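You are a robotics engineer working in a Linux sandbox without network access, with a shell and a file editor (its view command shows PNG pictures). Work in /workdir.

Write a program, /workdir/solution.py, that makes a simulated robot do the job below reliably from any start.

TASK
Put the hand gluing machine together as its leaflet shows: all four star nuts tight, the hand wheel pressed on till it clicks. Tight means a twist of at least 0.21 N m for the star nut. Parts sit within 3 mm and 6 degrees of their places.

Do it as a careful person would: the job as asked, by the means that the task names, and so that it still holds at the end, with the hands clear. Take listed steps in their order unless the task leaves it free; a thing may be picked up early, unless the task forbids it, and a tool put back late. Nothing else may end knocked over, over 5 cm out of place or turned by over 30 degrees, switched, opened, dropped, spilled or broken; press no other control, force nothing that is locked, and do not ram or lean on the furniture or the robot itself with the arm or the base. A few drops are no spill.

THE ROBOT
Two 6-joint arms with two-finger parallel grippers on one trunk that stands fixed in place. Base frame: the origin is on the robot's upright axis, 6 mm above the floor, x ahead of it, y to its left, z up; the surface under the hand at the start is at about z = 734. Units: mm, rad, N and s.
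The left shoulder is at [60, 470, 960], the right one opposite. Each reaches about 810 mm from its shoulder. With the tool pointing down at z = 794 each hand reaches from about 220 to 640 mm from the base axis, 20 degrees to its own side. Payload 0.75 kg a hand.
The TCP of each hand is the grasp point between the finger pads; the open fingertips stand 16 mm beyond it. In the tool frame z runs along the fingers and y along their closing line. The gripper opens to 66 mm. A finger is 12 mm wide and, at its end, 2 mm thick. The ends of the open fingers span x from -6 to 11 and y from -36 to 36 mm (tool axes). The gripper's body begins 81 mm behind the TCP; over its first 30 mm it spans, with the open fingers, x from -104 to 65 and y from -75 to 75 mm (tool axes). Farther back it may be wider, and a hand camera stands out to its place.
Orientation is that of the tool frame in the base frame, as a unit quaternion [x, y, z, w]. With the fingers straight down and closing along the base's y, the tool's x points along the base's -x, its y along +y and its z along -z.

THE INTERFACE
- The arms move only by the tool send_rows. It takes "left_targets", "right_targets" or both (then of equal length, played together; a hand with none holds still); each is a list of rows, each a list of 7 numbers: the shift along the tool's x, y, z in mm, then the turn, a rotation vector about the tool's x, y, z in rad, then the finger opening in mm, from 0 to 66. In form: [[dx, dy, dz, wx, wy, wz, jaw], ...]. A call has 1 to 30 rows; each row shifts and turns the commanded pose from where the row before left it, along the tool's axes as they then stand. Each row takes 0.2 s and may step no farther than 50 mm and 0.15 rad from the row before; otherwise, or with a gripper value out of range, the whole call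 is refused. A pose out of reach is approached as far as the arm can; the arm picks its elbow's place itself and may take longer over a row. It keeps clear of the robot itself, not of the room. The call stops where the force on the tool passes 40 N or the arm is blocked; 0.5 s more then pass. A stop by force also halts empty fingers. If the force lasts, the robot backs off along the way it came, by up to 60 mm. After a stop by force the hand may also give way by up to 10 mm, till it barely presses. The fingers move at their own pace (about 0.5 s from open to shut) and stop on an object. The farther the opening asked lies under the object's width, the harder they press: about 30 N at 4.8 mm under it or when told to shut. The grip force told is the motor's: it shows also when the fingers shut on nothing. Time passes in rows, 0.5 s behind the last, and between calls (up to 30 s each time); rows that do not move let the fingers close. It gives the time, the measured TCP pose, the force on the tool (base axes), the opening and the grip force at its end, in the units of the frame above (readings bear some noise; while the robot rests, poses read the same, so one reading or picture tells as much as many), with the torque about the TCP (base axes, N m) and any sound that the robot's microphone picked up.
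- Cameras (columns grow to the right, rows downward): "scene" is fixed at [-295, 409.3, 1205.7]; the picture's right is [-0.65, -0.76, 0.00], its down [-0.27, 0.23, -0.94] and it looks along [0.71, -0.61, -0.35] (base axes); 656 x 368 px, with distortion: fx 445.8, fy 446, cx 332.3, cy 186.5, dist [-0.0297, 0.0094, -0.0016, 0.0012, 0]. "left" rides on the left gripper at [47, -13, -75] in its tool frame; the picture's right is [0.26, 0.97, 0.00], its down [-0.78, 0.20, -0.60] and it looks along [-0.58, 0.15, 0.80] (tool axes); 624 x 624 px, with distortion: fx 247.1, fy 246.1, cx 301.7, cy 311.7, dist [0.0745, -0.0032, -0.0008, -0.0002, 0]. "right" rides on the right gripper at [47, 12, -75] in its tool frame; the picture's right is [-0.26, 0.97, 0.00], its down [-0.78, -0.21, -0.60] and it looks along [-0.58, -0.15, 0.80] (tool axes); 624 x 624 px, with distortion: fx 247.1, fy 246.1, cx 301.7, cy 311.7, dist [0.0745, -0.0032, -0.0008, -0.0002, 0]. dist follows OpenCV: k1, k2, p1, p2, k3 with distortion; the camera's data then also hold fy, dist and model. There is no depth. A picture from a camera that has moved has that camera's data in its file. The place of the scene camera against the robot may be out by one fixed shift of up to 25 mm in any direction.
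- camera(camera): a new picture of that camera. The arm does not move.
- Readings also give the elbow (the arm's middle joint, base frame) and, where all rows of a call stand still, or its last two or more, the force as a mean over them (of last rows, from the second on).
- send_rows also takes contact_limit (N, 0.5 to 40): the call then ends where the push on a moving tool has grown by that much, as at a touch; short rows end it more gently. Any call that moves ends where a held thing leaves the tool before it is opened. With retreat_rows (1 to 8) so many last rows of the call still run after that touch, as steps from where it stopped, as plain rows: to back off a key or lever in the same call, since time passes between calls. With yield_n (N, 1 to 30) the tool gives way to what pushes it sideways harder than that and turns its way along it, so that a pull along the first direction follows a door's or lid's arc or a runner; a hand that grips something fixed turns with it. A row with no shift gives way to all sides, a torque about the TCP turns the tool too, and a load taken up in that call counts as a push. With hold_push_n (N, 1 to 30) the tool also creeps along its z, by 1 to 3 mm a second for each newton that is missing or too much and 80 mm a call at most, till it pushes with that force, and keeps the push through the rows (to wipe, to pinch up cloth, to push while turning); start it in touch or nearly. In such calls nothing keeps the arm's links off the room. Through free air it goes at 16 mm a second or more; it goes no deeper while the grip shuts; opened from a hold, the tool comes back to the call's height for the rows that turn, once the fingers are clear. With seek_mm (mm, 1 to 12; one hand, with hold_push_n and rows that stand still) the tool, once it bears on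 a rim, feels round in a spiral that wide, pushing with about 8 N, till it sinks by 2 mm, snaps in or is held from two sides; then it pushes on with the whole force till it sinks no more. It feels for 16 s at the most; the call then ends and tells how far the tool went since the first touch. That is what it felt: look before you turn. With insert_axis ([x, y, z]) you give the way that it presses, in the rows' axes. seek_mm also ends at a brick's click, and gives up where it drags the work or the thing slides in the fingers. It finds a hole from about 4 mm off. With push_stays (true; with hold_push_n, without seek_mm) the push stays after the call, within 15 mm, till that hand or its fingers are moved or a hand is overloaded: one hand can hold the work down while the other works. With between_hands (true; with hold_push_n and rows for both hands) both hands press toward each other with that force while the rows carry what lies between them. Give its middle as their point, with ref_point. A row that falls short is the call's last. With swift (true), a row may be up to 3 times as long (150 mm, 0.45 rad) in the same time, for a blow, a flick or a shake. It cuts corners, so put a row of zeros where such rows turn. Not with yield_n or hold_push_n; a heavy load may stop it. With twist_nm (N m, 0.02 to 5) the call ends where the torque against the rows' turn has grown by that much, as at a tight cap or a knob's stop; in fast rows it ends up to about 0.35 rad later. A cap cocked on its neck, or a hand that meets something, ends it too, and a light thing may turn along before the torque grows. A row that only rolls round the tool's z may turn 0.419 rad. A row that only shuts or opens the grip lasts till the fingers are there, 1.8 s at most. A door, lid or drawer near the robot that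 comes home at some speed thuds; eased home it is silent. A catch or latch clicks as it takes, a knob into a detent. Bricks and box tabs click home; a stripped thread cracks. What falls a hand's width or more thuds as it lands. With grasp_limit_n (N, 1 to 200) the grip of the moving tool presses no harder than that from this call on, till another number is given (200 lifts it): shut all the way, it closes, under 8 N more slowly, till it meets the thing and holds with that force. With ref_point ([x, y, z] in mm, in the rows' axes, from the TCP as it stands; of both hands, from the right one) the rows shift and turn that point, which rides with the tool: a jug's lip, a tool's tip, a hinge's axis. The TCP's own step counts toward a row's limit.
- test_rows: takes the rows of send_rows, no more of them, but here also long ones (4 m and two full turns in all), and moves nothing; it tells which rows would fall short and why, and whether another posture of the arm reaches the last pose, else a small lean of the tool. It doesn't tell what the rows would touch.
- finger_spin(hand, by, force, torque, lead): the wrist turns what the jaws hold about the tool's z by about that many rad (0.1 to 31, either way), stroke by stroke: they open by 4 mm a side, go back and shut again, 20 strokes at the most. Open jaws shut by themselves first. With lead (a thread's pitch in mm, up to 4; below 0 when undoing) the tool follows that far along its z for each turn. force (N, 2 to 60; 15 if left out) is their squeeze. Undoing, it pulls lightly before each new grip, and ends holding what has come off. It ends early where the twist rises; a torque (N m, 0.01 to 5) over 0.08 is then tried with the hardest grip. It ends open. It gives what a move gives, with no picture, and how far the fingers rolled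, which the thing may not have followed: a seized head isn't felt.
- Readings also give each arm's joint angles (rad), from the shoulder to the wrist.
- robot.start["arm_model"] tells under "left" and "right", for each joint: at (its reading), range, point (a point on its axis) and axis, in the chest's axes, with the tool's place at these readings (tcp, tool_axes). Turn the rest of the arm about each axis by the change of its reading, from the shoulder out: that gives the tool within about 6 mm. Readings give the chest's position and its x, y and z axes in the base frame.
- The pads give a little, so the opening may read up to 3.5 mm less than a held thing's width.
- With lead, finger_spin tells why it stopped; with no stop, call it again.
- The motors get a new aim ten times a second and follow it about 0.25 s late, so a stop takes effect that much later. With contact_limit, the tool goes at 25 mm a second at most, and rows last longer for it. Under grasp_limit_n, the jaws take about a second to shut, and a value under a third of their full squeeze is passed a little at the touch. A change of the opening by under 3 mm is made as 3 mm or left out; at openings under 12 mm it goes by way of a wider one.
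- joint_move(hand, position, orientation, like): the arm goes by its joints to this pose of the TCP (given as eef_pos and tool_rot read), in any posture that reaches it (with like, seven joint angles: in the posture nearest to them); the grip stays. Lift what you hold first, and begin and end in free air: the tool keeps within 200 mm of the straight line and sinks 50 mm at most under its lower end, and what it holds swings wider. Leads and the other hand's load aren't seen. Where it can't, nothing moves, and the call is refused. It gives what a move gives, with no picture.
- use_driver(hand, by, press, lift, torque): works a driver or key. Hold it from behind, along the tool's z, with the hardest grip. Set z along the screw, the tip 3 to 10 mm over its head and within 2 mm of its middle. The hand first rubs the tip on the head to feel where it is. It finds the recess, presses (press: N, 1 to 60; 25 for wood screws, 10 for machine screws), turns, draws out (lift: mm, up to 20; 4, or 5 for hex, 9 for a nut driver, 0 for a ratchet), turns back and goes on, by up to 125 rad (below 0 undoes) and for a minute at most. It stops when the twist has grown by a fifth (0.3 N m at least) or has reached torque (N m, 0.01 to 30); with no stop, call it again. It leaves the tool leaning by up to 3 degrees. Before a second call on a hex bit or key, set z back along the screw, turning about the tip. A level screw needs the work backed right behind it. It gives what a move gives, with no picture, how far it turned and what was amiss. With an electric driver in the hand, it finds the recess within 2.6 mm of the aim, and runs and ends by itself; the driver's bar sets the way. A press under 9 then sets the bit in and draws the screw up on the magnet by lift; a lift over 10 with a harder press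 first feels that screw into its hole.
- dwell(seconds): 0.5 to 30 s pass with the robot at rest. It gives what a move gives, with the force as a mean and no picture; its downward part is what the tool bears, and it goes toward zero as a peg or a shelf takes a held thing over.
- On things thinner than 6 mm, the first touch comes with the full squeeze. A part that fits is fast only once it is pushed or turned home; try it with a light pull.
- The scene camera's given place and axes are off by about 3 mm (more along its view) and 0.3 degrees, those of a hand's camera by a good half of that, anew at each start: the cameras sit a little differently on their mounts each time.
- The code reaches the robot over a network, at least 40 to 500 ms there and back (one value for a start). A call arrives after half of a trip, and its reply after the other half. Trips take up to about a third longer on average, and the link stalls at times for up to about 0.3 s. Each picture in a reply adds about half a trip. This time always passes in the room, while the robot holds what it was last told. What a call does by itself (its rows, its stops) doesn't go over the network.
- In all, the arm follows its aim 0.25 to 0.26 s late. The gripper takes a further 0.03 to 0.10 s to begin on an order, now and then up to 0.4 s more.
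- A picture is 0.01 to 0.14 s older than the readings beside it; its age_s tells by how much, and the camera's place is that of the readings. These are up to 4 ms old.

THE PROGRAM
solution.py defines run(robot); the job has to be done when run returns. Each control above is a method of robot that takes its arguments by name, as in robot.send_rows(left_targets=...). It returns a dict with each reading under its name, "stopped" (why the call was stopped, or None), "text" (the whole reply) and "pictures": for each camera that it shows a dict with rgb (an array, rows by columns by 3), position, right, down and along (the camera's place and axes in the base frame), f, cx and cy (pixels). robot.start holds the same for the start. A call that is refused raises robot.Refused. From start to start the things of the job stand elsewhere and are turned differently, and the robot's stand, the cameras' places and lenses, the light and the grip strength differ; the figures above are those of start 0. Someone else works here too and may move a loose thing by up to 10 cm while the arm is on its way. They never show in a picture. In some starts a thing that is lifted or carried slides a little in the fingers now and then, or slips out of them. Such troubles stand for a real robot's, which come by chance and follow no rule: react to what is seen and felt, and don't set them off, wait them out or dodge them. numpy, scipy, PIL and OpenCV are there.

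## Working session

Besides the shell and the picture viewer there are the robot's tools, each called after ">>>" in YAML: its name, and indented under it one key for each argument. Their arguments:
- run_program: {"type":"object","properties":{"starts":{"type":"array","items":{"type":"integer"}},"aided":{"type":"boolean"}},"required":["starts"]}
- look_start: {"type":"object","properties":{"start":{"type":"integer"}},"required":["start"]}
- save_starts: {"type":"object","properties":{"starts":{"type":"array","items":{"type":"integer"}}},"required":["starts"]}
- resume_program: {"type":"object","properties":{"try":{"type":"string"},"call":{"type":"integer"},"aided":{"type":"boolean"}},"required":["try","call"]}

Start 0 reads:
t: 0.0
left_eef_pos: [279.0, 81.0, 1069.9]
left_tool_rot: [0.0, 1.0, 0.005, -0.004]
left_force: [0.8, 0.8, -0.2]
left_wrist_torque: [0.01, 0.03, 0.02]
left_grip_width: 65.9
left_grasp_force: 0.1
left_joint angles: [1.058, 0.325, 0.0, 1.096, 0.0, 1.733, 1.058]
left_elbow: [134.9, 337.2, 1225.1]
right_eef_pos: [360.4, -211.6, 1021.6]
right_tool_rot: [0.0, 1.0, -0.005, -0.005]
right_force: [0.4, 0.3, 0.3]
right_wrist_torque: [0.01, -0.04, -0.01]
right_grip_width: 65.9
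right_grasp_force: 0.1
right_joint angles: [0.71, 0.14, 0.0, 1.524, 0.0, 1.494, 0.709]
right_elbow: [135.9, -404.1, 1249.0]
chest position: [-0.0, 0.0, 960.0]
chest axes: [[1.0, 0.0, 0.0], [0.0, 1.0, 0.0], [0.0, 0.0, 1.0]]
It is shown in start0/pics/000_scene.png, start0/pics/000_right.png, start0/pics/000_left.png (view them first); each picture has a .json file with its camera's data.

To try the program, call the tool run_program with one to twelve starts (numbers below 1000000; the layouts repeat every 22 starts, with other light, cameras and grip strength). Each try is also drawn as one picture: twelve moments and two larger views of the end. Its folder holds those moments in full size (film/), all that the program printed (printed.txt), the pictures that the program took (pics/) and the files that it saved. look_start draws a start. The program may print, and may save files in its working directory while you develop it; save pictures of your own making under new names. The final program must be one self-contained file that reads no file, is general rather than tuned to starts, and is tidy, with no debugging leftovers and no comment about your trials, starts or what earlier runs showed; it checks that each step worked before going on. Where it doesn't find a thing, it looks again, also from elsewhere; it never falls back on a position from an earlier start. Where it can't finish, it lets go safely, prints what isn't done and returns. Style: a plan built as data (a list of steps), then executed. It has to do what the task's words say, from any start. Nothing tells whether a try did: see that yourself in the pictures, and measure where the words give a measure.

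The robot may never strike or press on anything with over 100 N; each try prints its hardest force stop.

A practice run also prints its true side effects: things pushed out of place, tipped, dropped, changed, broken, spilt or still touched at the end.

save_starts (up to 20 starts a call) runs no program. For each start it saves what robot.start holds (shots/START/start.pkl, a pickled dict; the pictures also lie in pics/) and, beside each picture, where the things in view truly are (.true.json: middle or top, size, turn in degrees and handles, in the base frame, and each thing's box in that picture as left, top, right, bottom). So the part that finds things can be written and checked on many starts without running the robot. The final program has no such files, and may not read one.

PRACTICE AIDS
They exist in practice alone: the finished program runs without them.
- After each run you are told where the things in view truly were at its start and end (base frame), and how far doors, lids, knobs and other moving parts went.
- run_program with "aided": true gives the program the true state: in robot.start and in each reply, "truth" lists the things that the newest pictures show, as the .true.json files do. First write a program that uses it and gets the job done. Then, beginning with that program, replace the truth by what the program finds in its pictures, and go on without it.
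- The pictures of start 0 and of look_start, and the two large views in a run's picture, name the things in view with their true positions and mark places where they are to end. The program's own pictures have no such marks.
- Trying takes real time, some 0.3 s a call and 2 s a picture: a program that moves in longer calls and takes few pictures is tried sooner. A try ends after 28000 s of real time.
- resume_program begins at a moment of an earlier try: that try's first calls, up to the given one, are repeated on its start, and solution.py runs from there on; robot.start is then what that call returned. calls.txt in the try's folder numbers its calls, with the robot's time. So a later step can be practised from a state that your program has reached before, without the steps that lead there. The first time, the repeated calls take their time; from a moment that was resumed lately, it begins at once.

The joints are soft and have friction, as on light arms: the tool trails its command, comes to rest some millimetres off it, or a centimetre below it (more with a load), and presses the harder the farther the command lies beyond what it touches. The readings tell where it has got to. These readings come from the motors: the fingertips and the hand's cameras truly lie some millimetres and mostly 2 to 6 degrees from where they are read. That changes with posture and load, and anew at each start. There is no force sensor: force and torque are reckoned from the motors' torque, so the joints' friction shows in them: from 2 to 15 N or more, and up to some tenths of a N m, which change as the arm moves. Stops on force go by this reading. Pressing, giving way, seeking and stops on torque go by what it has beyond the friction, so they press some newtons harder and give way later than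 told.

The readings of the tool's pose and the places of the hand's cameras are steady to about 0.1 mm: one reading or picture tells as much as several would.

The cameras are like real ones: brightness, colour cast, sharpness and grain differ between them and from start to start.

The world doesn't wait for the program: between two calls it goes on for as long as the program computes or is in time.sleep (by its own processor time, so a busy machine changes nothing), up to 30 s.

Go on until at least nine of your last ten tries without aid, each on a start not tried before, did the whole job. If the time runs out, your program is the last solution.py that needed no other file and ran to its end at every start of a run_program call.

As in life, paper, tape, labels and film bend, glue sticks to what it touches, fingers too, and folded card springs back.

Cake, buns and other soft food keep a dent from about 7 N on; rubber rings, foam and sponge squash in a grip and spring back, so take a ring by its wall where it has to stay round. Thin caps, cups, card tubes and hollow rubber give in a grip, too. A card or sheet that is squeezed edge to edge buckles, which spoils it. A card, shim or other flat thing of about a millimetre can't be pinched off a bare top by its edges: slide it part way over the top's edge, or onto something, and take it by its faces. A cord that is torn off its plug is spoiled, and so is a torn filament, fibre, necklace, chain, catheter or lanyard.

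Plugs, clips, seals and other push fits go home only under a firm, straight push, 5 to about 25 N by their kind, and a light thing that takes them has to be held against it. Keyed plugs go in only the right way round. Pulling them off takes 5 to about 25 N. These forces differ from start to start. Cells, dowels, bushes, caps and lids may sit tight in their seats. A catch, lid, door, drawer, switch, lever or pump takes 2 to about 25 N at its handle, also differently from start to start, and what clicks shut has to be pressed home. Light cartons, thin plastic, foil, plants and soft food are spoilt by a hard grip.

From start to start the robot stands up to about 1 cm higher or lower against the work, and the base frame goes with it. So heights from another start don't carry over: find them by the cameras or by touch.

```bash
cd /workdir; ls -laR . | head -50; cat start0/pics/*.json; nproc; free -g; python3 -V
```

```text
.:
total 16
drwxr-xr-x  4 agent agent 4096 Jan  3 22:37 .
drwxr-xr-x 22 root  root  4096 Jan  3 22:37 ..
drwxr-xr-x  2 agent agent 4096 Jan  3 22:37 pics
drwxr-xr-x  3 agent agent 4096 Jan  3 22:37 start0

./pics:
total 8
drwxr-xr-x 2 agent agent 4096 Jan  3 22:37 .
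drwxr-xr-x 4 agent agent 4096 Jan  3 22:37 ..

./start0:
total 12
drwxr-xr-x 3 agent agent 4096 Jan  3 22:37 .
drwxr-xr-x 4 agent agent 4096 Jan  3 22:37 ..
drwxr-xr-x 2 agent agent 4096 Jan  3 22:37 pics

./start0/pics:
total 1424
drwxr-xr-x 2 agent agent   4096 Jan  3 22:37 .
drwxr-xr-x 3 agent agent   4096 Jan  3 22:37 ..
-rw-r--r-- 1 agent agent    274 Jan  1  1970 000_left.json
-rw-r--r-- 1 agent agent 546770 Jan  1  1970 000_left.png
-rw-r--r-- 1 agent agent    279 Jan  1  1970 000_right.json
-rw-r--r-- 1 agent agent 542586 Jan  1  1970 000_right.png
-rw-r--r-- 1 agent agent    277 Jan  1  1970 000_scene.json
-rw-r--r-- 1 agent agent 340951 Jan  1  1970 000_scene.png
{"position": [231.4, 66.7, 1145.8], "right": [-0.2578, 0.9661, 0.0139], "down": [0.7801, 0.1996, 0.5931], "along": [0.5702, 0.1637, -0.805], "f": 247.1, "cx": 301.7, "cy": 311.7, "fy": 246.1, "dist": [0.0745, -0.0032, -0.0008, -0.0002, 0], "model": "radial", "age_s": 0.041}{"position": [315.0, -198.0, 1096.4], "right": [0.2538, 0.9672, -0.0113], "down": [0.7835, -0.1987, 0.5887], "along": [0.5671, -0.1582, -0.8082], "f": 247.1, "cx": 301.7, "cy": 311.7, "fy": 246.1, "dist": [0.0745, -0.0032, -0.0008, -0.0002, 0], "model": "radial", "age_s": 0.045}{"position": [-295.0, 409.3, 1205.7], "right": [-0.6489, -0.7609, 0.0], "down": [-0.2667, 0.2274, -0.9366], "along": [0.7126, -0.6077, -0.3505], "f": 445.8, "cx": 332.3, "cy": 186.5, "fy": 446.0, "dist": [-0.0297, 0.0094, -0.0016, 0.0012, 0], "model": "radial", "age_s": 0.031}2
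               total        used        free      shared  buff/cache   available
Mem:               3           0           3           0           0           3
Swap:              0           0           0
Python 3.13.15
```

View /workdir/start0/pics/000_scene.png

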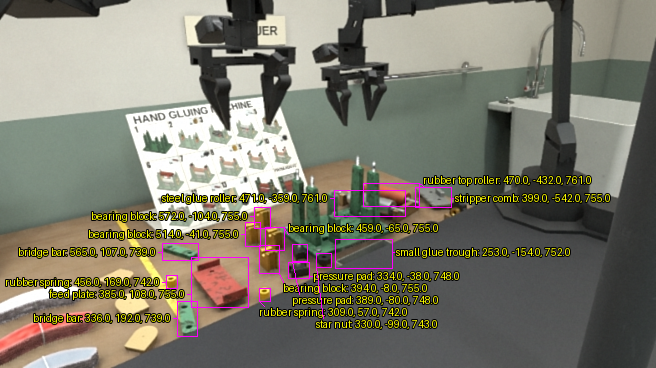

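View /workdir/start0/pics/000_right.png

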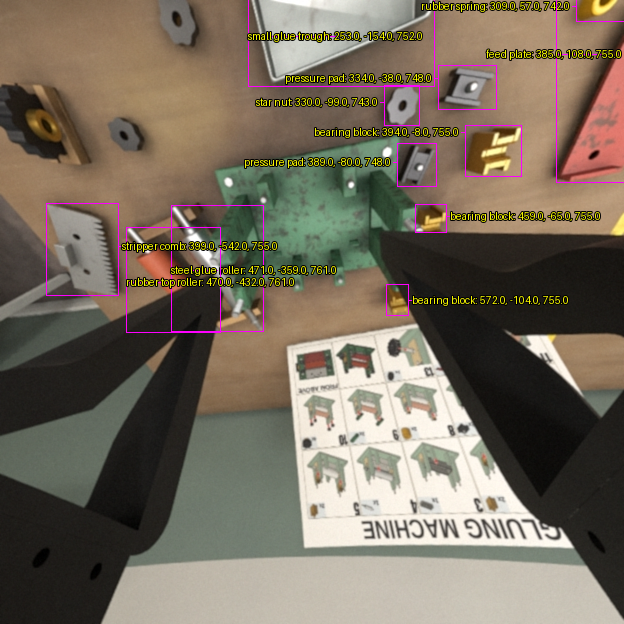

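View /workdir/start0/pics/000_left.png

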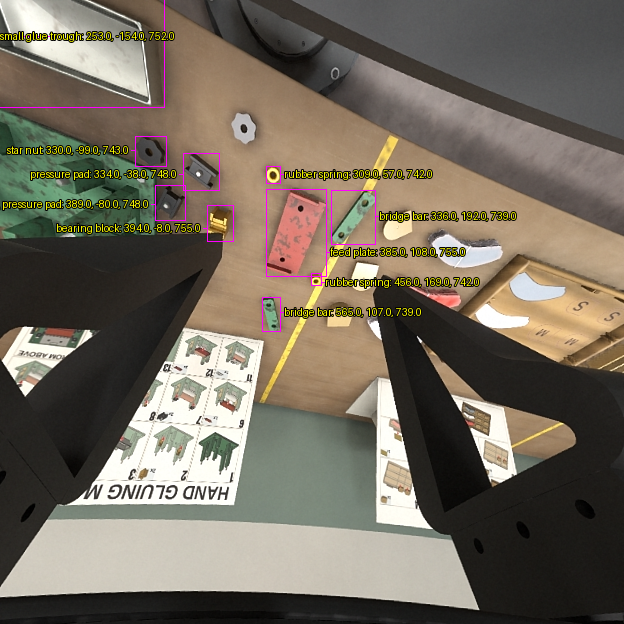

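>>> save_starts:
  starts: [0,1,2,3,4,5,6,7,8,9,10,11,12,13,14,15,16,17,18,19]

```text
shots/0: start.pkl, pics/000_scene.true.json, pics/000_right.true.json, pics/000_left.true.json
shots/1: start.pkl, pics/000_scene.true.json, pics/000_right.true.json, pics/000_left.true.json
shots/2: start.pkl, pics/000_scene.true.json, pics/000_right.true.json, pics/000_left.true.json
shots/3: start.pkl, pics/000_scene.true.json, pics/000_right.true.json, pics/000_left.true.json
shots/4: start.pkl, pics/000_scene.true.json, pics/000_right.true.json, pics/000_left.true.json
shots/5: start.pkl, pics/000_scene.true.json, pics/000_right.true.json, pics/000_left.true.json
shots/6: start.pkl, pics/000_scene.true.json, pics/000_right.true.json, pics/000_left.true.json
shots/7: start.pkl, pics/000_scene.true.json, pics/000_right.true.json, pics/000_left.true.json
shots/8: start.pkl, pics/000_scene.true.json, pics/000_right.true.json, pics/000_left.true.json
shots/9: start.pkl, pics/000_scene.true.json, pics/000_right.true.json, pics/000_left.true.json
shots/10: start.pkl, pics/000_scene.true.json, pics/000_right.true.json, pics/000_left.true.json
shots/11: start.pkl, pics/000_scene.true.json, pics/000_right.true.json, pics/000_left.true.json
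shots/12: start.pkl, pics/000_scene.true.json, pics/000_right.true.json, pics/000_left.true.json
shots/13: start.pkl, pics/000_scene.true.json, pics/000_right.true.json, pics/000_left.true.json
shots/14: start.pkl, pics/000_scene.true.json, pics/000_right.true.json, pics/000_left.true.json
shots/15: start.pkl, pics/000_scene.true.json, pics/000_right.true.json, pics/000_left.true.json
shots/16: start.pkl, pics/000_scene.true.json, pics/000_right.true.json, pics/000_left.true.json
shots/17: start.pkl, pics/000_scene.true.json, pics/000_right.true.json, pics/000_left.true.json
shots/18: start.pkl, pics/000_scene.true.json, pics/000_right.true.json, pics/000_left.true.json
shots/19: start.pkl, pics/000_scene.true.json, pics/000_right.true.json, pics/000_left.true.json
```

```bash
cd /workdir; ls shots/0/pics; for f in shots/0/pics/*.true.json; do echo $f; cat $f; echo; done; python3 -c "
import pickle
d=pickle.load(open('shots/0/start.pkl','rb'))
for k,v in d.items():
    if k!='pictures': print(k,v)
for k,v in d['pictures'].items(): print(k,{a:b for a,b in v.items() if a!='rgb'})
"; pip list 2>/dev/null; which gcc g++ cc clang
```

```text
000_left.json
000_left.png
000_left.true.json
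000_right.json
000_right.png
000_right.true.json
000_scene.json
000_scene.png
000_scene.true.json
shots/0/pics/000_left.true.json
{"time_s": 0.0, "things": [{"name": "small glue trough", "centre": [253.0, -154.0, 752.0], "size": [140.0, 60.0, 36.0], "yaw": -89.0, "tilt": 0, "foot_top_z": [734.0, 770.0], "box": [-48, -37, 164, 107]}, {"name": "steel glue roller", "centre": [471.0, -359.0, 761.0], "size": [40.0, 40.0, 222.0], "yaw": 100.0, "tilt": 90, "foot_top_z": [739.0, 784.0]}, {"name": "rubber top roller", "centre": [470.0, -432.0, 761.0], "size": [40.0, 40.0, 196.0], "yaw": 100.0, "tilt": 90, "foot_top_z": [739.0, 784.0]}, {"name": "bearing block", "centre": [394.0, -8.0, 755.0], "size": [23.0, 36.0, 41.0], "yaw": -94.0, "tilt": 0, "foot_top_z": [734.0, 775.0], "box": [207, 205, 233, 241]}, {"name": "bearing block", "centre": [572.0, -104.0, 755.0], "size": [23.0, 36.0, 41.0], "yaw": -90.0, "tilt": 0, "foot_top_z": [734.0, 775.0]}, {"name": "pressure pad", "centre": [334.0, -38.0, 748.0], "size": [23.0, 36.0, 27.0], "yaw": -22.0, "tilt": 0, "foot_top_z": [734.0, 761.0], "box": [183, 153, 219, 190]}, {"name": "rubber spring", "centre": [456.0, 169.0, 742.0], "size": [18.0, 17.0, 16.0], "yaw": 130.0, "tilt": 0, "foot_top_z": [734.0, 750.0], "box": [311, 273, 321, 285]}, {"name": "bridge bar", "centre": [565.0, 107.0, 739.0], "size": [22.0, 86.0, 10.0], "yaw": 112.0, "tilt": 0, "foot_top_z": [734.0, 744.0], "box": [262, 297, 280, 331]}, {"name": "bearing block", "centre": [514.0, -41.0, 755.0], "size": [23.0, 36.0, 41.0], "yaw": -104.0, "tilt": 0, "foot_top_z": [734.0, 775.0]}, {"name": "bearing block", "centre": [459.0, -65.0, 755.0], "size": [23.0, 36.0, 41.0], "yaw": -93.0, "tilt": 0, "foot_top_z": [734.0, 775.0]}, {"name": "pressure pad", "centre": [389.0, -80.0, 748.0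], "size": [23.0, 36.0, 27.0], "yaw": -114.0, "tilt": 0, "foot_top_z": [734.0, 761.0], "box": [155, 185, 185, 220]}, {"name": "rubber spring", "centre": [309.0, 57.0, 742.0], "size": [18.0, 17.0, 16.0], "yaw": 25.0, "tilt": 0, "foot_top_z": [734.0, 750.0], "box": [266, 166, 280, 183]}, {"name": "bridge bar", "centre": [336.0, 192.0, 739.0], "size": [22.0, 86.0, 10.0], "yaw": 73.0, "tilt": 0, "foot_top_z": [734.0, 744.0], "box": [331, 190, 375, 244]}, {"name": "feed plate", "centre": [385.0, 108.0, 755.0], "size": [128.0, 57.0, 18.0], "yaw": -5.0, "tilt": 0, "foot_top_z": [746.0, 764.0], "box": [266, 189, 326, 276]}, {"name": "stripper comb", "centre": [399.0, -542.0, 755.0], "size": [128.0, 57.0, 18.0], "yaw": -29.0, "tilt": 0, "foot_top_z": [746.0, 764.0]}, {"name": "star nut", "centre": [330.0, -99.0, 743.0], "size": [30.0, 29.0, 18.0], "yaw": 52.0, "tilt": 0, "foot_top_z": [734.0, 752.0], "box": [135, 136, 166, 166]}]}
shots/0/pics/000_right.true.json
{"time_s": 0.0, "things": [{"name": "small glue trough", "centre": [253.0, -154.0, 752.0], "size": [140.0, 60.0, 36.0], "yaw": -89.0, "tilt": 0, "foot_top_z": [734.0, 770.0], "box": [248, -16, 434, 86]}, {"name": "steel glue roller", "centre": [471.0, -359.0, 761.0], "size": [40.0, 40.0, 222.0], "yaw": 100.0, "tilt": 90, "foot_top_z": [739.0, 784.0], "box": [171, 205, 263, 331]}, {"name": "rubber top roller", "centre": [470.0, -432.0, 761.0], "size": [40.0, 40.0, 196.0], "yaw": 100.0, "tilt": 90, "foot_top_z": [739.0, 784.0], "box": [126, 227, 220, 332]}, {"name": "bearing block", "centre": [394.0, -8.0, 755.0], "size": [23.0, 36.0, 41.0], "yaw": -94.0, "tilt": 0, "foot_top_z": [734.0, 775.0], "box": [465, 125, 521, 176]}, {"name": "bearing block", "centre": [572.0, -104.0, 755.0], "size": [23.0, 36.0, 41.0], "yaw": -90.0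, "tilt": 0, "foot_top_z": [734.0, 775.0], "box": [386, 284, 408, 315]}, {"name": "pressure pad", "centre": [334.0, -38.0, 748.0], "size": [23.0, 36.0, 27.0], "yaw": -22.0, "tilt": 0, "foot_top_z": [734.0, 761.0], "box": [438, 65, 496, 109]}, {"name": "rubber spring", "centre": [456.0, 169.0, 742.0], "size": [18.0, 17.0, 16.0], "yaw": 130.0, "tilt": 0, "foot_top_z": [734.0, 750.0]}, {"name": "bridge bar", "centre": [565.0, 107.0, 739.0], "size": [22.0, 86.0, 10.0], "yaw": 112.0, "tilt": 0, "foot_top_z": [734.0, 744.0]}, {"name": "bearing block", "centre": [514.0, -41.0, 755.0], "size": [23.0, 36.0, 41.0], "yaw": -104.0, "tilt": 0, "foot_top_z": [734.0, 775.0]}, {"name": "bearing block", "centre": [459.0, -65.0, 755.0], "size": [23.0, 36.0, 41.0], "yaw": -93.0, "tilt": 0, "foot_top_z": [734.0, 775.0], "box": [415, 204, 446, 232]}, {"name": "pressure pad", "centre": [389.0, -80.0, 748.0], "size": [23.0, 36.0, 27.0], "yaw": -114.0, "tilt": 0, "foot_top_z": [734.0, 761.0], "box": [397, 143, 436, 186]}, {"name": "rubber spring", "centre": [309.0, 57.0, 742.0], "size": [18.0, 17.0, 16.0], "yaw": 25.0, "tilt": 0, "foot_top_z": [734.0, 750.0], "box": [576, -24, 625, 21]}, {"name": "bridge bar", "centre": [336.0, 192.0, 739.0], "size": [22.0, 86.0, 10.0], "yaw": 73.0, "tilt": 0, "foot_top_z": [734.0, 744.0]}, {"name": "feed plate", "centre": [385.0, 108.0, 755.0], "size": [128.0, 57.0, 18.0], "yaw": -5.0, "tilt": 0, "foot_top_z": [746.0, 764.0], "box": [556, -2, 647, 182]}, {"name": "stripper comb", "centre": [399.0, -542.0, 755.0], "size": [128.0, 57.0, 18.0], "yaw": -29.0, "tilt": 0, "foot_top_z": [746.0, 764.0], "box": [46, 203, 118, 295]}, {"name": "star nut", "centre": [330.0, -99.0, 743.0], "size": [30.0, 29.0, 18.0], "yaw": 52.0, "tilt": 0, "foot_top_z": [734.0, 752.0], "box":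 [384, 85, 419, 125]}]}
shots/0/pics/000_scene.true.json
{"time_s": 0.0, "things": [{"name": "small glue trough", "centre": [253.0, -154.0, 752.0], "size": [140.0, 60.0, 36.0], "yaw": -89.0, "tilt": 0, "foot_top_z": [734.0, 770.0], "box": [335, 239, 392, 268]}, {"name": "steel glue roller", "centre": [471.0, -359.0, 761.0], "size": [40.0, 40.0, 222.0], "yaw": 100.0, "tilt": 90, "foot_top_z": [739.0, 784.0], "box": [334, 190, 405, 216]}, {"name": "rubber top roller", "centre": [470.0, -432.0, 761.0], "size": [40.0, 40.0, 196.0], "yaw": 100.0, "tilt": 90, "foot_top_z": [739.0, 784.0], "box": [363, 183, 419, 206]}, {"name": "bearing block", "centre": [394.0, -8.0, 755.0], "size": [23.0, 36.0, 41.0], "yaw": -94.0, "tilt": 0, "foot_top_z": [734.0, 775.0], "box": [259, 245, 279, 273]}, {"name": "bearing block", "centre": [572.0, -104.0, 755.0], "size": [23.0, 36.0, 41.0], "yaw": -90.0, "tilt": 0, "foot_top_z": [734.0, 775.0], "box": [254, 207, 270, 228]}, {"name": "pressure pad", "centre": [334.0, -38.0, 748.0], "size": [23.0, 36.0, 27.0], "yaw": -22.0, "tilt": 0, "foot_top_z": [734.0, 761.0], "box": [288, 262, 309, 278]}, {"name": "rubber spring", "centre": [456.0, 169.0, 742.0], "size": [18.0, 17.0, 16.0], "yaw": 130.0, "tilt": 0, "foot_top_z": [734.0, 750.0], "box": [166, 275, 177, 288]}, {"name": "bridge bar", "centre": [565.0, 107.0, 739.0], "size": [22.0, 86.0, 10.0], "yaw": 112.0, "tilt": 0, "foot_top_z": [734.0, 744.0], "box": [162, 243, 198, 260]}, {"name": "bearing block", "centre": [514.0, -41.0, 755.0], "size": [23.0, 36.0, 41.0], "yaw": -104.0, "tilt": 0, "foot_top_z": [734.0, 775.0], "box": [245, 222, 260, 246]}, {"name": "bearing block", "centre": [459.0, -65.0, 755.0], "size": [23.0, 36.0, 41.0], "yaw": -93.0, "tilt": 0, "foot_top_z": [734.0, 775.0], "box": [265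, 227, 284, 250]}, {"name": "pressure pad", "centre": [389.0, -80.0, 748.0], "size": [23.0, 36.0, 27.0], "yaw": -114.0, "tilt": 0, "foot_top_z": [734.0, 761.0], "box": [292, 244, 307, 261]}, {"name": "rubber spring", "centre": [309.0, 57.0, 742.0], "size": [18.0, 17.0, 16.0], "yaw": 25.0, "tilt": 0, "foot_top_z": [734.0, 750.0], "box": [259, 288, 270, 301]}, {"name": "bridge bar", "centre": [336.0, 192.0, 739.0], "size": [22.0, 86.0, 10.0], "yaw": 73.0, "tilt": 0, "foot_top_z": [734.0, 744.0], "box": [177, 301, 197, 336]}, {"name": "feed plate", "centre": [385.0, 108.0, 755.0], "size": [128.0, 57.0, 18.0], "yaw": -5.0, "tilt": 0, "foot_top_z": [746.0, 764.0], "box": [191, 257, 248, 307]}, {"name": "stripper comb", "centre": [399.0, -542.0, 755.0], "size": [128.0, 57.0, 18.0], "yaw": -29.0, "tilt": 0, "foot_top_z": [746.0, 764.0], "box": [415, 187, 451, 207]}, {"name": "star nut", "centre": [330.0, -99.0, 743.0], "size": [30.0, 29.0, 18.0], "yaw": 52.0, "tilt": 0, "foot_top_z": [734.0, 752.0], "box": [316, 253, 331, 267]}]}
stopped None
text t: 0.0
left_eef_pos: [279.0, 81.0, 1069.9]
left_tool_rot: [0.0, 1.0, 0.005, -0.004]
left_force: [0.8, 0.8, -0.2]
left_wrist_torque: [0.01, 0.03, 0.02]
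left_grip_width: 65.9
left_grasp_force: 0.1
left_joint angles: [1.058, 0.325, 0.0, 1.096, 0.0, 1.733, 1.058]
left_elbow: [134.9, 337.2, 1225.1]
right_eef_pos: [360.4, -211.6, 1021.6]
right_tool_rot: [0.0, 1.0, -0.005, -0.005]
right_force: [0.4, 0.3, 0.3]
right_wrist_torque: [0.01, -0.04, -0.01]
right_grip_width: 65.9
right_grasp_force: 0.1
right_joint angles: [0.71, 0.14, 0.0, 1.524, 0.0, 1.494, 0.709]
right_elbow: [135.9, -404.1, 1249.0]
chest position: [-0.0, 0.0, 960.0]
chest axes: [[1.0, 0.0, 0.0], [0.0, 1.0, 0.0], [0.0, 0.0, 1.0]]
t 0.0
left_eef_pos [279.0, 81.0, 1069.9]
left_tool_rot [0.0, 1.0, 0.005, -0.004]
left_force [0.8, 0.8, -0.2]
left_wrist_torque [0.01, 0.03, 0.02]
left_grip_width 65.9
left_grasp_force 0.1
left_joint angles [1.058, 0.325, 0.0, 1.096, 0.0, 1.733, 1.058]
left_elbow [134.9, 337.2, 1225.1]
right_eef_pos [360.4, -211.6, 1021.6]
right_tool_rot [0.0, 1.0, -0.005, -0.005]
right_force [0.4, 0.3, 0.3]
right_wrist_torque [0.01, -0.04, -0.01]
right_grip_width 65.9
right_grasp_force 0.1
right_joint angles [0.71, 0.14, 0.0, 1.524, 0.0, 1.494, 0.709]
right_elbow [135.9, -404.1, 1249.0]
chest position [-0.0, 0.0, 960.0]
chest axes [[1.0, 0.0, 0.0], [0.0, 1.0, 0.0], [0.0, 0.0, 1.0]]
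arm_model {'left': {'at': [1.05802, 0.32515, 0.0, 1.09659, 0.0007, 1.73276, 1.05697], 'range': [[-3.05433, 3.05433], [-1.81514, 1.22173], [0.0, 0.0], [0.03491, 3.10669], [-3.05433, 3.05433], [-1.8326, 2.19911], [-3.05433, 3.05433]], 'point': [[60.0, 470.0, -48.1], [60.0, 470.0, 0.0], [60.0, 470.0, 0.0], [134.7, 337.3, 265.3], [231.8, 165.0, 295.0], [280.3, 78.8, 309.8], [279.5, 80.0, 205.1]], 'axis': [[0.0, 0.0, -1.0], [0.8713, 0.4907, 0.0], [0.0, 0.0, 0.0], [0.8713, 0.4907, 0.0], [-0.4852, 0.8617, -0.1486], [0.8714, 0.4906, -0.0008], [0.007, -0.0108, 0.9999]], 'slides': [False, False, False, False, False, False, False], 'tcp': [279.0, 81.0, 110.1], 'tool_axes': [[-1.0, 0.0002, 0.0062], [0.0003, 0.9999, 0.0108], [-0.0062, 0.0108, -0.9999]]}, 'right': {'at': [0.71035, 0.13893, 0.0, 1.52402, 0.00017, 1.49383, 0.7093], 'range': [[-3.05433, 3.05433], [-1.81514, 1.22173], [0.0, 0.0], [0.03491, 3.10669], [-3.05433, 3.05433], [-1.8326, 2.19911], [-3.05433, 3.05433]], 'point': [[60.0, -470.0, -48.0], [60.0, -470.0, 0.0], [60.0, -470.0, 0.0], [136.2, -404.4, 288.9], [287.2, -274.6, 270.4], [362.7, -209.6, 261.2], [361.5, -210.7, 156.5]], 'axis': [[0.0, 0.0, 1.0], [-0.6521, 0.7581, 0.0], [0.0, 0.0, 0.0], [-0.6521, 0.7581, 0.0], [0.7549, 0.6494, -0.0921], [-0.6521, 0.7581, 0.0001], [-0.0116, -0.0098, -0.9999]], 'slides': [False, False, False, False, False, False, False], 'tcp': [360.4, -211.6, 61.5], 'tool_axes': [[-0.9999, -0.0003, 0.0108], [-0.0004, 1.0, -0.0098], [-0.0108, -0.0098, -0.9999]]}}
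scene {'position': array([-295. ,  409.3, 1205.7]), 'right': array([-0.6489, -0.7609,  0.    ]), 'down': array([-0.2667,  0.2274, -0.9366]), 'along': array([ 0.7126, -0.6077, -0.3505]), 'f': 445.8, 'cx': 332.3, 'cy': 186.5, 'fy': 446.0, 'dist': array([-0.0297,  0.0094, -0.0016,  0.0012,  0.    ]), 'model': 'radial', 'age_s': 0.031}
right {'position': array([ 315. , -198. , 1096.4]), 'right': array([ 0.2538,  0.9672, -0.0113]), 'down': array([ 0.7835, -0.1987,  0.5887]), 'along': array([ 0.5671, -0.1582, -0.8082]), 'f': 247.1, 'cx': 301.7, 'cy': 311.7, 'fy': 246.1, 'dist': array([ 0.0745, -0.0032, -0.0008, -0.0002,  0.    ]), 'model': 'radial', 'age_s': 0.045}
left {'position': array([ 231.4,   66.7, 1145.8]), 'right': array([-0.2578,  0.9661,  0.0139]), 'down': array([0.7801, 0.1996, 0.5931]), 'along': array([ 0.5702,  0.1637, -0.805 ]), 'f': 247.1, 'cx': 301.7, 'cy': 311.7, 'fy': 246.1, 'dist': array([ 0.0745, -0.0032, -0.0008, -0.0002,  0.    ]), 'model': 'radial', 'age_s': 0.041}which: no gcc in (/usr/local/sbin:/usr/local/bin:/usr/sbin:/usr/bin:/sbin:/bin)
which: no g++ in (/usr/local/sbin:/usr/local/bin:/usr/sbin:/usr/bin:/sbin:/bin)
which: no cc in (/usr/local/sbin:/usr/local/bin:/usr/sbin:/usr/bin:/sbin:/bin)
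which: no clang in (/usr/local/sbin:/usr/local/bin:/usr/sbin:/usr/bin:/sbin:/bin)
```

>>> save_starts:
  starts: [20,21,22,23,44]

```text
shots/20: start.pkl, pics/000_scene.true.json, pics/000_right.true.json, pics/000_left.true.json
shots/21: start.pkl, pics/000_scene.true.json, pics/000_right.true.json, pics/000_left.true.json
shots/22: start.pkl, pics/000_scene.true.json, pics/000_right.true.json, pics/000_left.true.json
shots/23: start.pkl, pics/000_scene.true.json, pics/000_right.true.json, pics/000_left.true.json
shots/44: start.pkl, pics/000_scene.true.json, pics/000_right.true.json, pics/000_left.true.json
```

>>> look_start:
  start: 1

```text
t: 0.0
left_eef_pos: [307.1, 176.9, 1110.5]
left_tool_rot: [0.0, 1.0, 0.005, -0.005]
left_force: [-0.2, 0.2, 0.7]
left_wrist_torque: [-0.01, 0.0, 0.01]
left_grip_width: 66.0
left_grasp_force: 0.0
left_joint angles: [0.869, 0.11, 0.0, 1.265, 0.002, 1.782, 0.869]
left_elbow: [119.1, 399.8, 1252.2]
right_eef_pos: [286.5, -46.2, 1069.4]
right_tool_rot: [-0.001, 1.0, -0.007, -0.004]
right_force: [0.0, -0.8, -0.3]
right_wrist_torque: [0.02, 0.02, -0.02]
right_grip_width: 66.0
right_grasp_force: 0.1
right_joint angles: [1.079, 0.483, 0.0, 0.846, 0.002, 1.827, 1.077]
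right_elbow: [151.2, -301.1, 1197.9]
chest position: [-0.0, -0.2, 960.0]
chest axes: [[1.0, 0.0, 0.0], [0.0, 1.0, 0.0], [0.0, 0.0, 1.0]]
pictures: runs/003_start1/pics/000_scene.png, runs/003_start1/pics/000_right.png, runs/003_start1/pics/000_left.png
```

```bash
cd /workdir; python3 -c "
import numpy, scipy, cv2, PIL; print(numpy.__version__, scipy.__version__, cv2.__version__, PIL.__version__)
import pkgutil; print([m.name for m in pkgutil.iter_modules() if 'site-packages' in str(m.module_finder)])
print([x for x in dir(cv2) if x in ('dnn','ml','ximgproc','aruco','SIFT_create')])
"; lscpu | head -30; df -h /workdir /tmp
mkdir -p dev; cat > dev/mont.py <<'E'
import cv2,sys,numpy as np
def mont(ims,cols,out,scale=1):
    ims=[cv2.imread(i) if isinstance(i,str) else i for i in ims]
    h=max(i.shape[0] for i in ims);w=max(i.shape[1] for i in ims)
    rows=(len(ims)+cols-1)//cols
    M=np.zeros((rows*h,cols*w,3),np.uint8)
    for k,i in enumerate(ims):
        M[k//cols*h:k//cols*h+i.shape[0],k%cols*w:k%cols*w+i.shape[1]]=i
    if scale!=1: M=cv2.resize(M,None,fx=scale,fy=scale,interpolation=cv2.INTER_AREA if scale<1 else cv2.INTER_CUBIC)
    cv2.imwrite(out,M)
if __name__=='__main__':
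    mont(sys.argv[4:],int(sys.argv[2]),sys.argv[1],float(sys.argv[3]))
E
python3 dev/mont.py /tmp/m.png 3 1 shots/{1,2,3,4,5,6,7,8,9}/pics/000_scene.png; python3 dev/mont.py /tmp/m2.png 3 1 shots/{1,2,3}/pics/000_left.png shots/{1,2,3}/pics/000_right.png
```

```text
2.3.5 1.16.1 4.12.0 12.3.0
['OpenGL', 'PIL', 'absl', 'etils', 'fsspec', 'glfw', 'importlib_resources', 'mujoco', 'numpy', 'scipy', 'typing_extensions', 'zipp']
['SIFT_create', 'aruco', 'dnn', 'ml']
Filesystem      Size  Used Avail Use% Mounted on
/dev/vda        252G  1.5G   80G   2% /
/dev/vda        252G  1.5G   80G   2% /bash: lscpu: command not found
```

View /tmp/m.png

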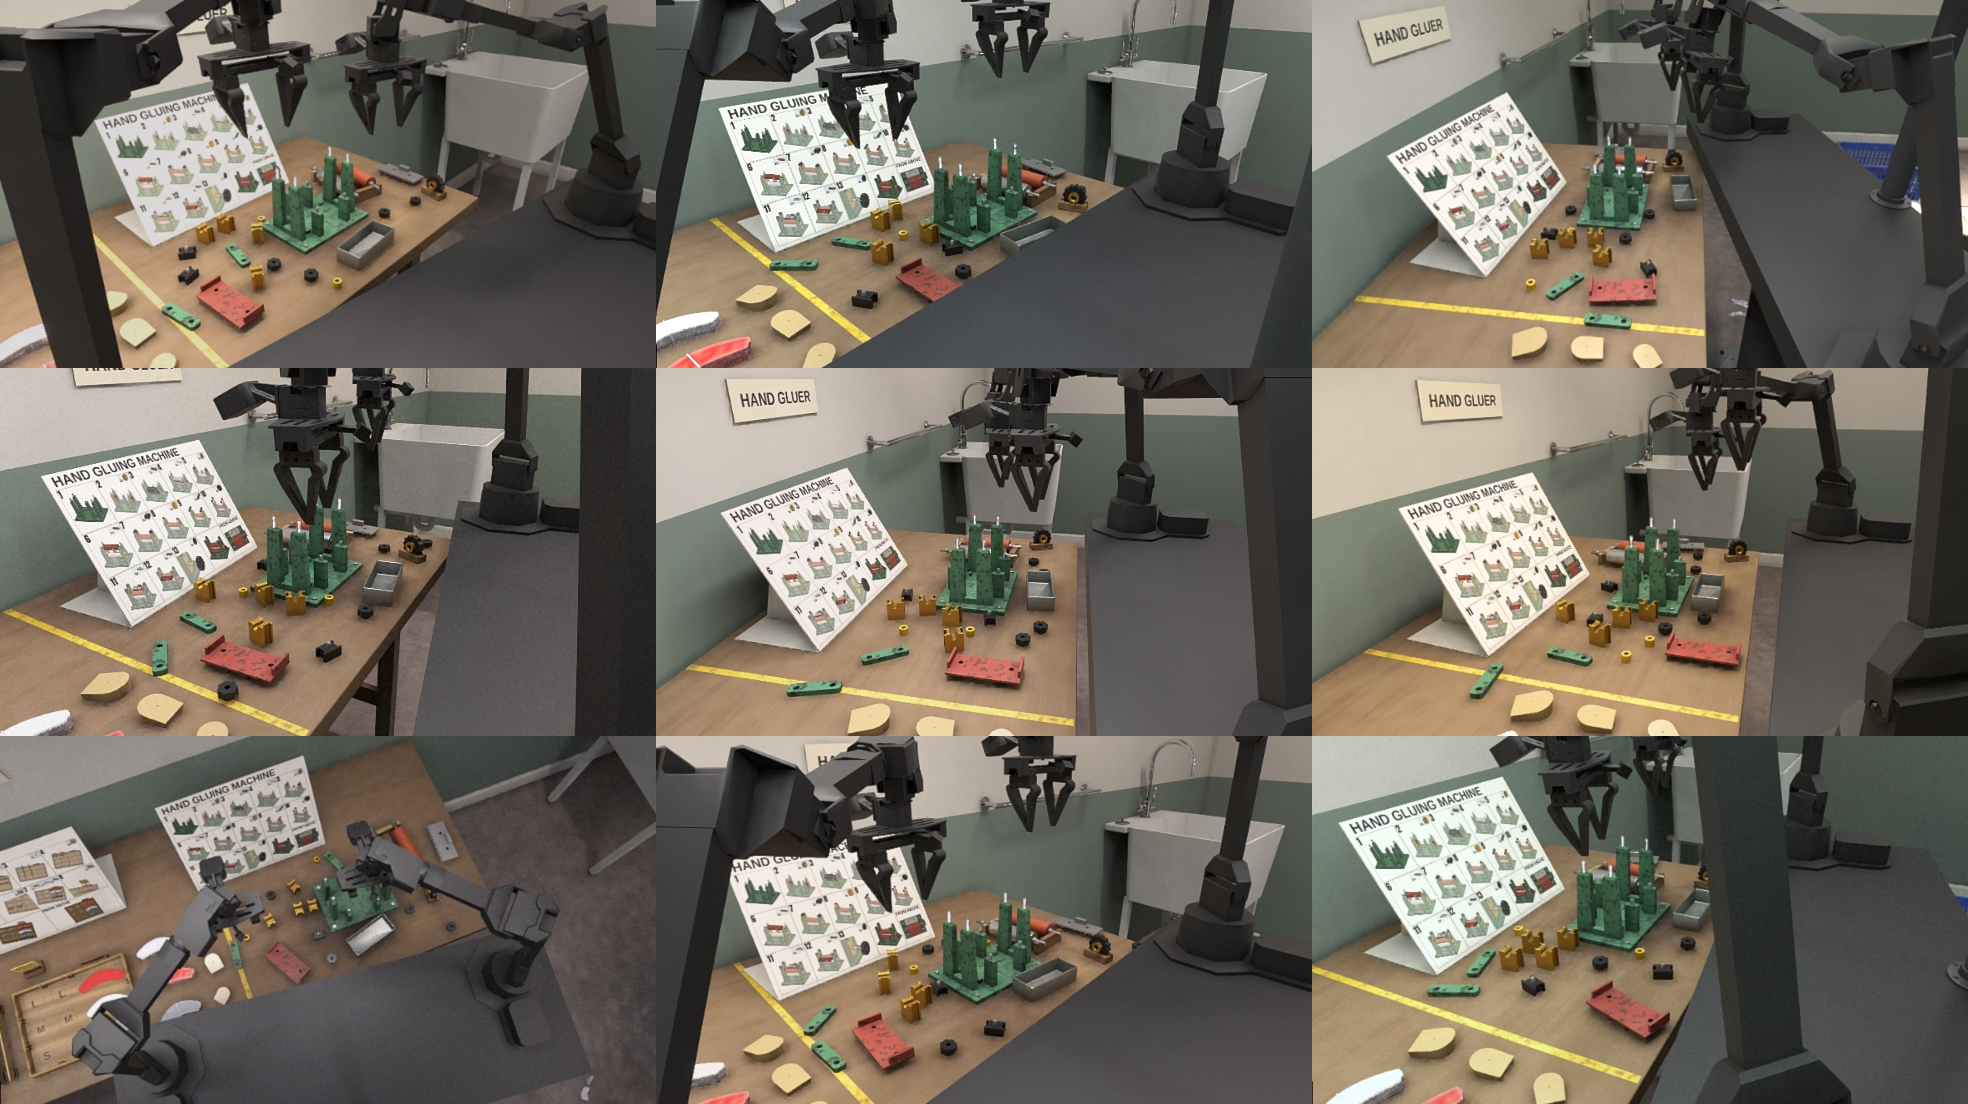

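View /tmp/m2.png

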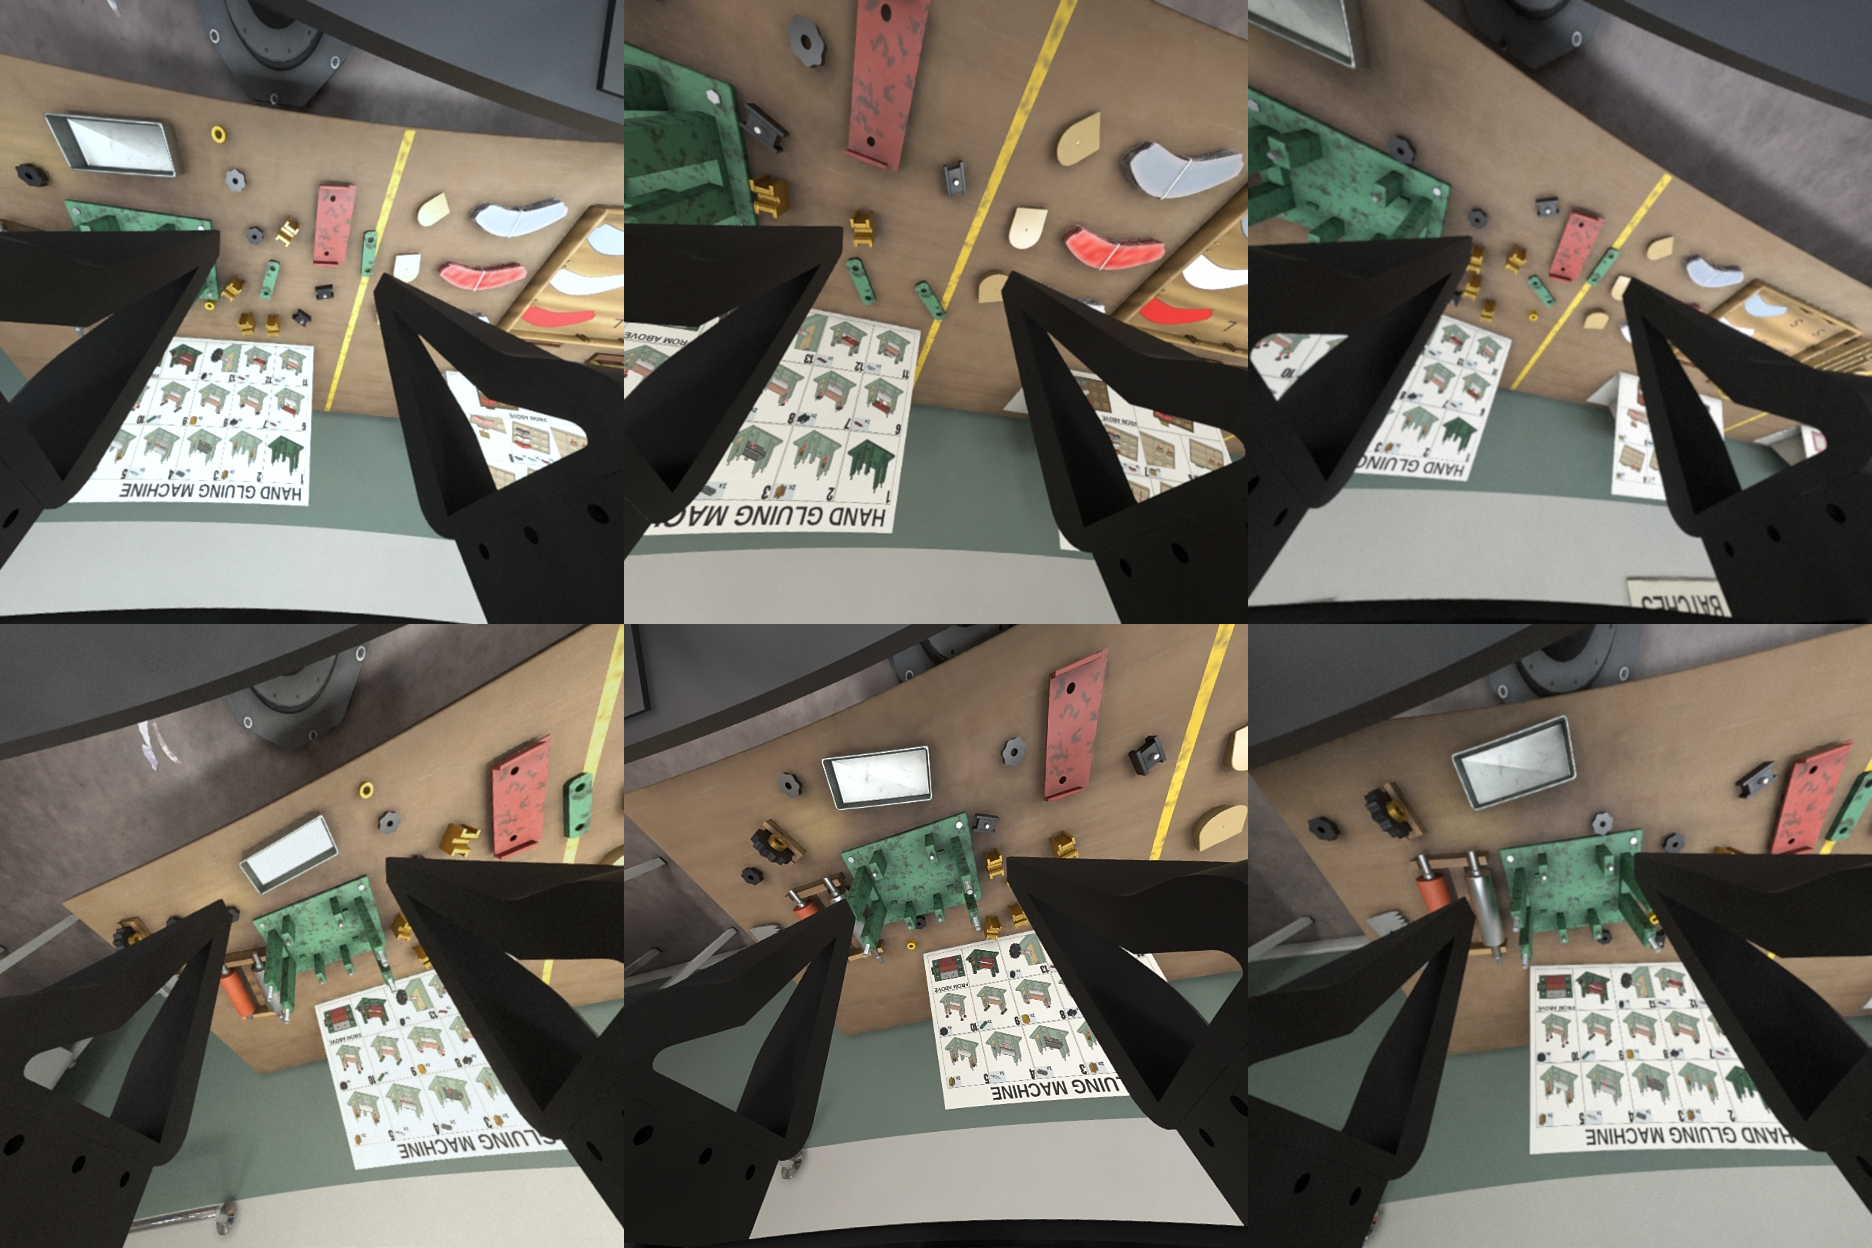

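View /workdir/runs/003_start1/pics/000_right.png

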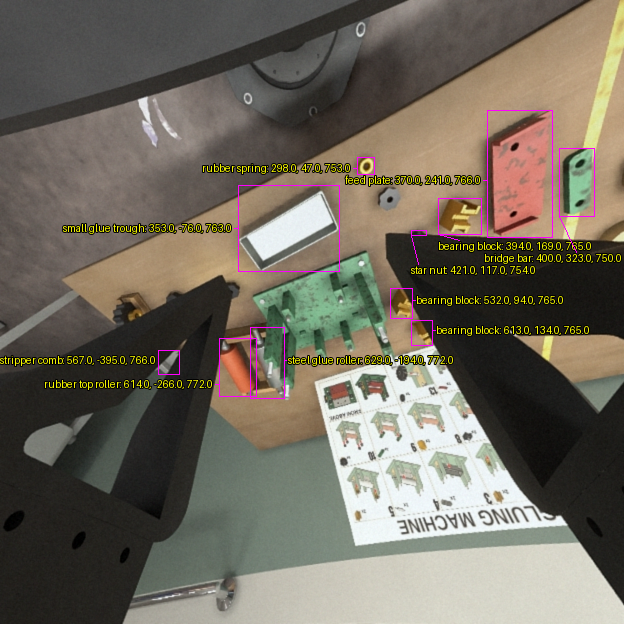

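```bash
cd /workdir; cat > solution.py <<'E'
import os, time, pickle, sys
import numpy as np
from scipy.spatial.transform import Rotation as Ro

def down(yaw=0., pitch=0.):
    return Ro.from_euler('z', yaw, degrees=True).as_matrix() @ Ro.from_euler('y', -pitch, degrees=True).as_matrix() @ np.diag([-1., 1, -1])

def run(robot):
    print(os.getcwd(), sys.version, os.cpu_count())
    print([a for a in dir(robot) if not a.startswith('_')])
    log = []
    st = robot.start
    print(st.keys())
    print(st.get('truth'))
    cmd = {h: (np.array(st[h + '_eef_pos']), Ro.from_quat(st[h + '_tool_rot']).as_matrix()) for h in ('left', 'right')}
    def go(h, p, R, jaw=66):
        p0, R0 = cmd[h]
        p = np.array(p, float)
        w = Ro.from_matrix(R0.T @ R).as_rotvec()
        n = int(max(np.linalg.norm(p - p0) / 30, np.linalg.norm(w) / .12)) + 1
        rows = []
        for i in range(n):
            Ri = R0 @ Ro.from_rotvec(w * i / n).as_matrix()
            rows.append([*map(float, Ri.T @ (p - p0) / n), *map(float, w / n), jaw])
        t = time.time()
        r = robot.send_rows(**{h + '_targets': rows})
        cmd[h] = (p, R)
        print('go', h, p, n, 'real', round(time.time() - t, 2), r['t'], r['stopped'], r[h + '_eef_pos'], np.degrees(Ro.from_matrix(R.T @ Ro.from_quat(r[h + '_tool_rot']).as_matrix()).as_rotvec()).round(2), r[h + '_force'], list(r['pictures']))
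        log.append(r)
        return r
    def pic(c):
        t = time.time()
        r = robot.camera(camera=c)
        print('pic', round(time.time() - t, 2), r.get('t'))
        log.append(r)
        return r
    r = go('right', [480, -180, 1000], down(0, 20)); print(r['text']); print(r.keys())
    r = pic('right'); print(r['text']); print(r.keys()); print(r.get('truth'))
    for y in (-90, -190, -290):
        go('right', [590, y, 960], down(0, 30)); pic('right')
        go('right', [560, y, 930], down(0, 15)); pic('right')
    pic('scene')
    pickle.dump(log, open('log.pkl', 'wb'))
E
```

```text
(no output)
```

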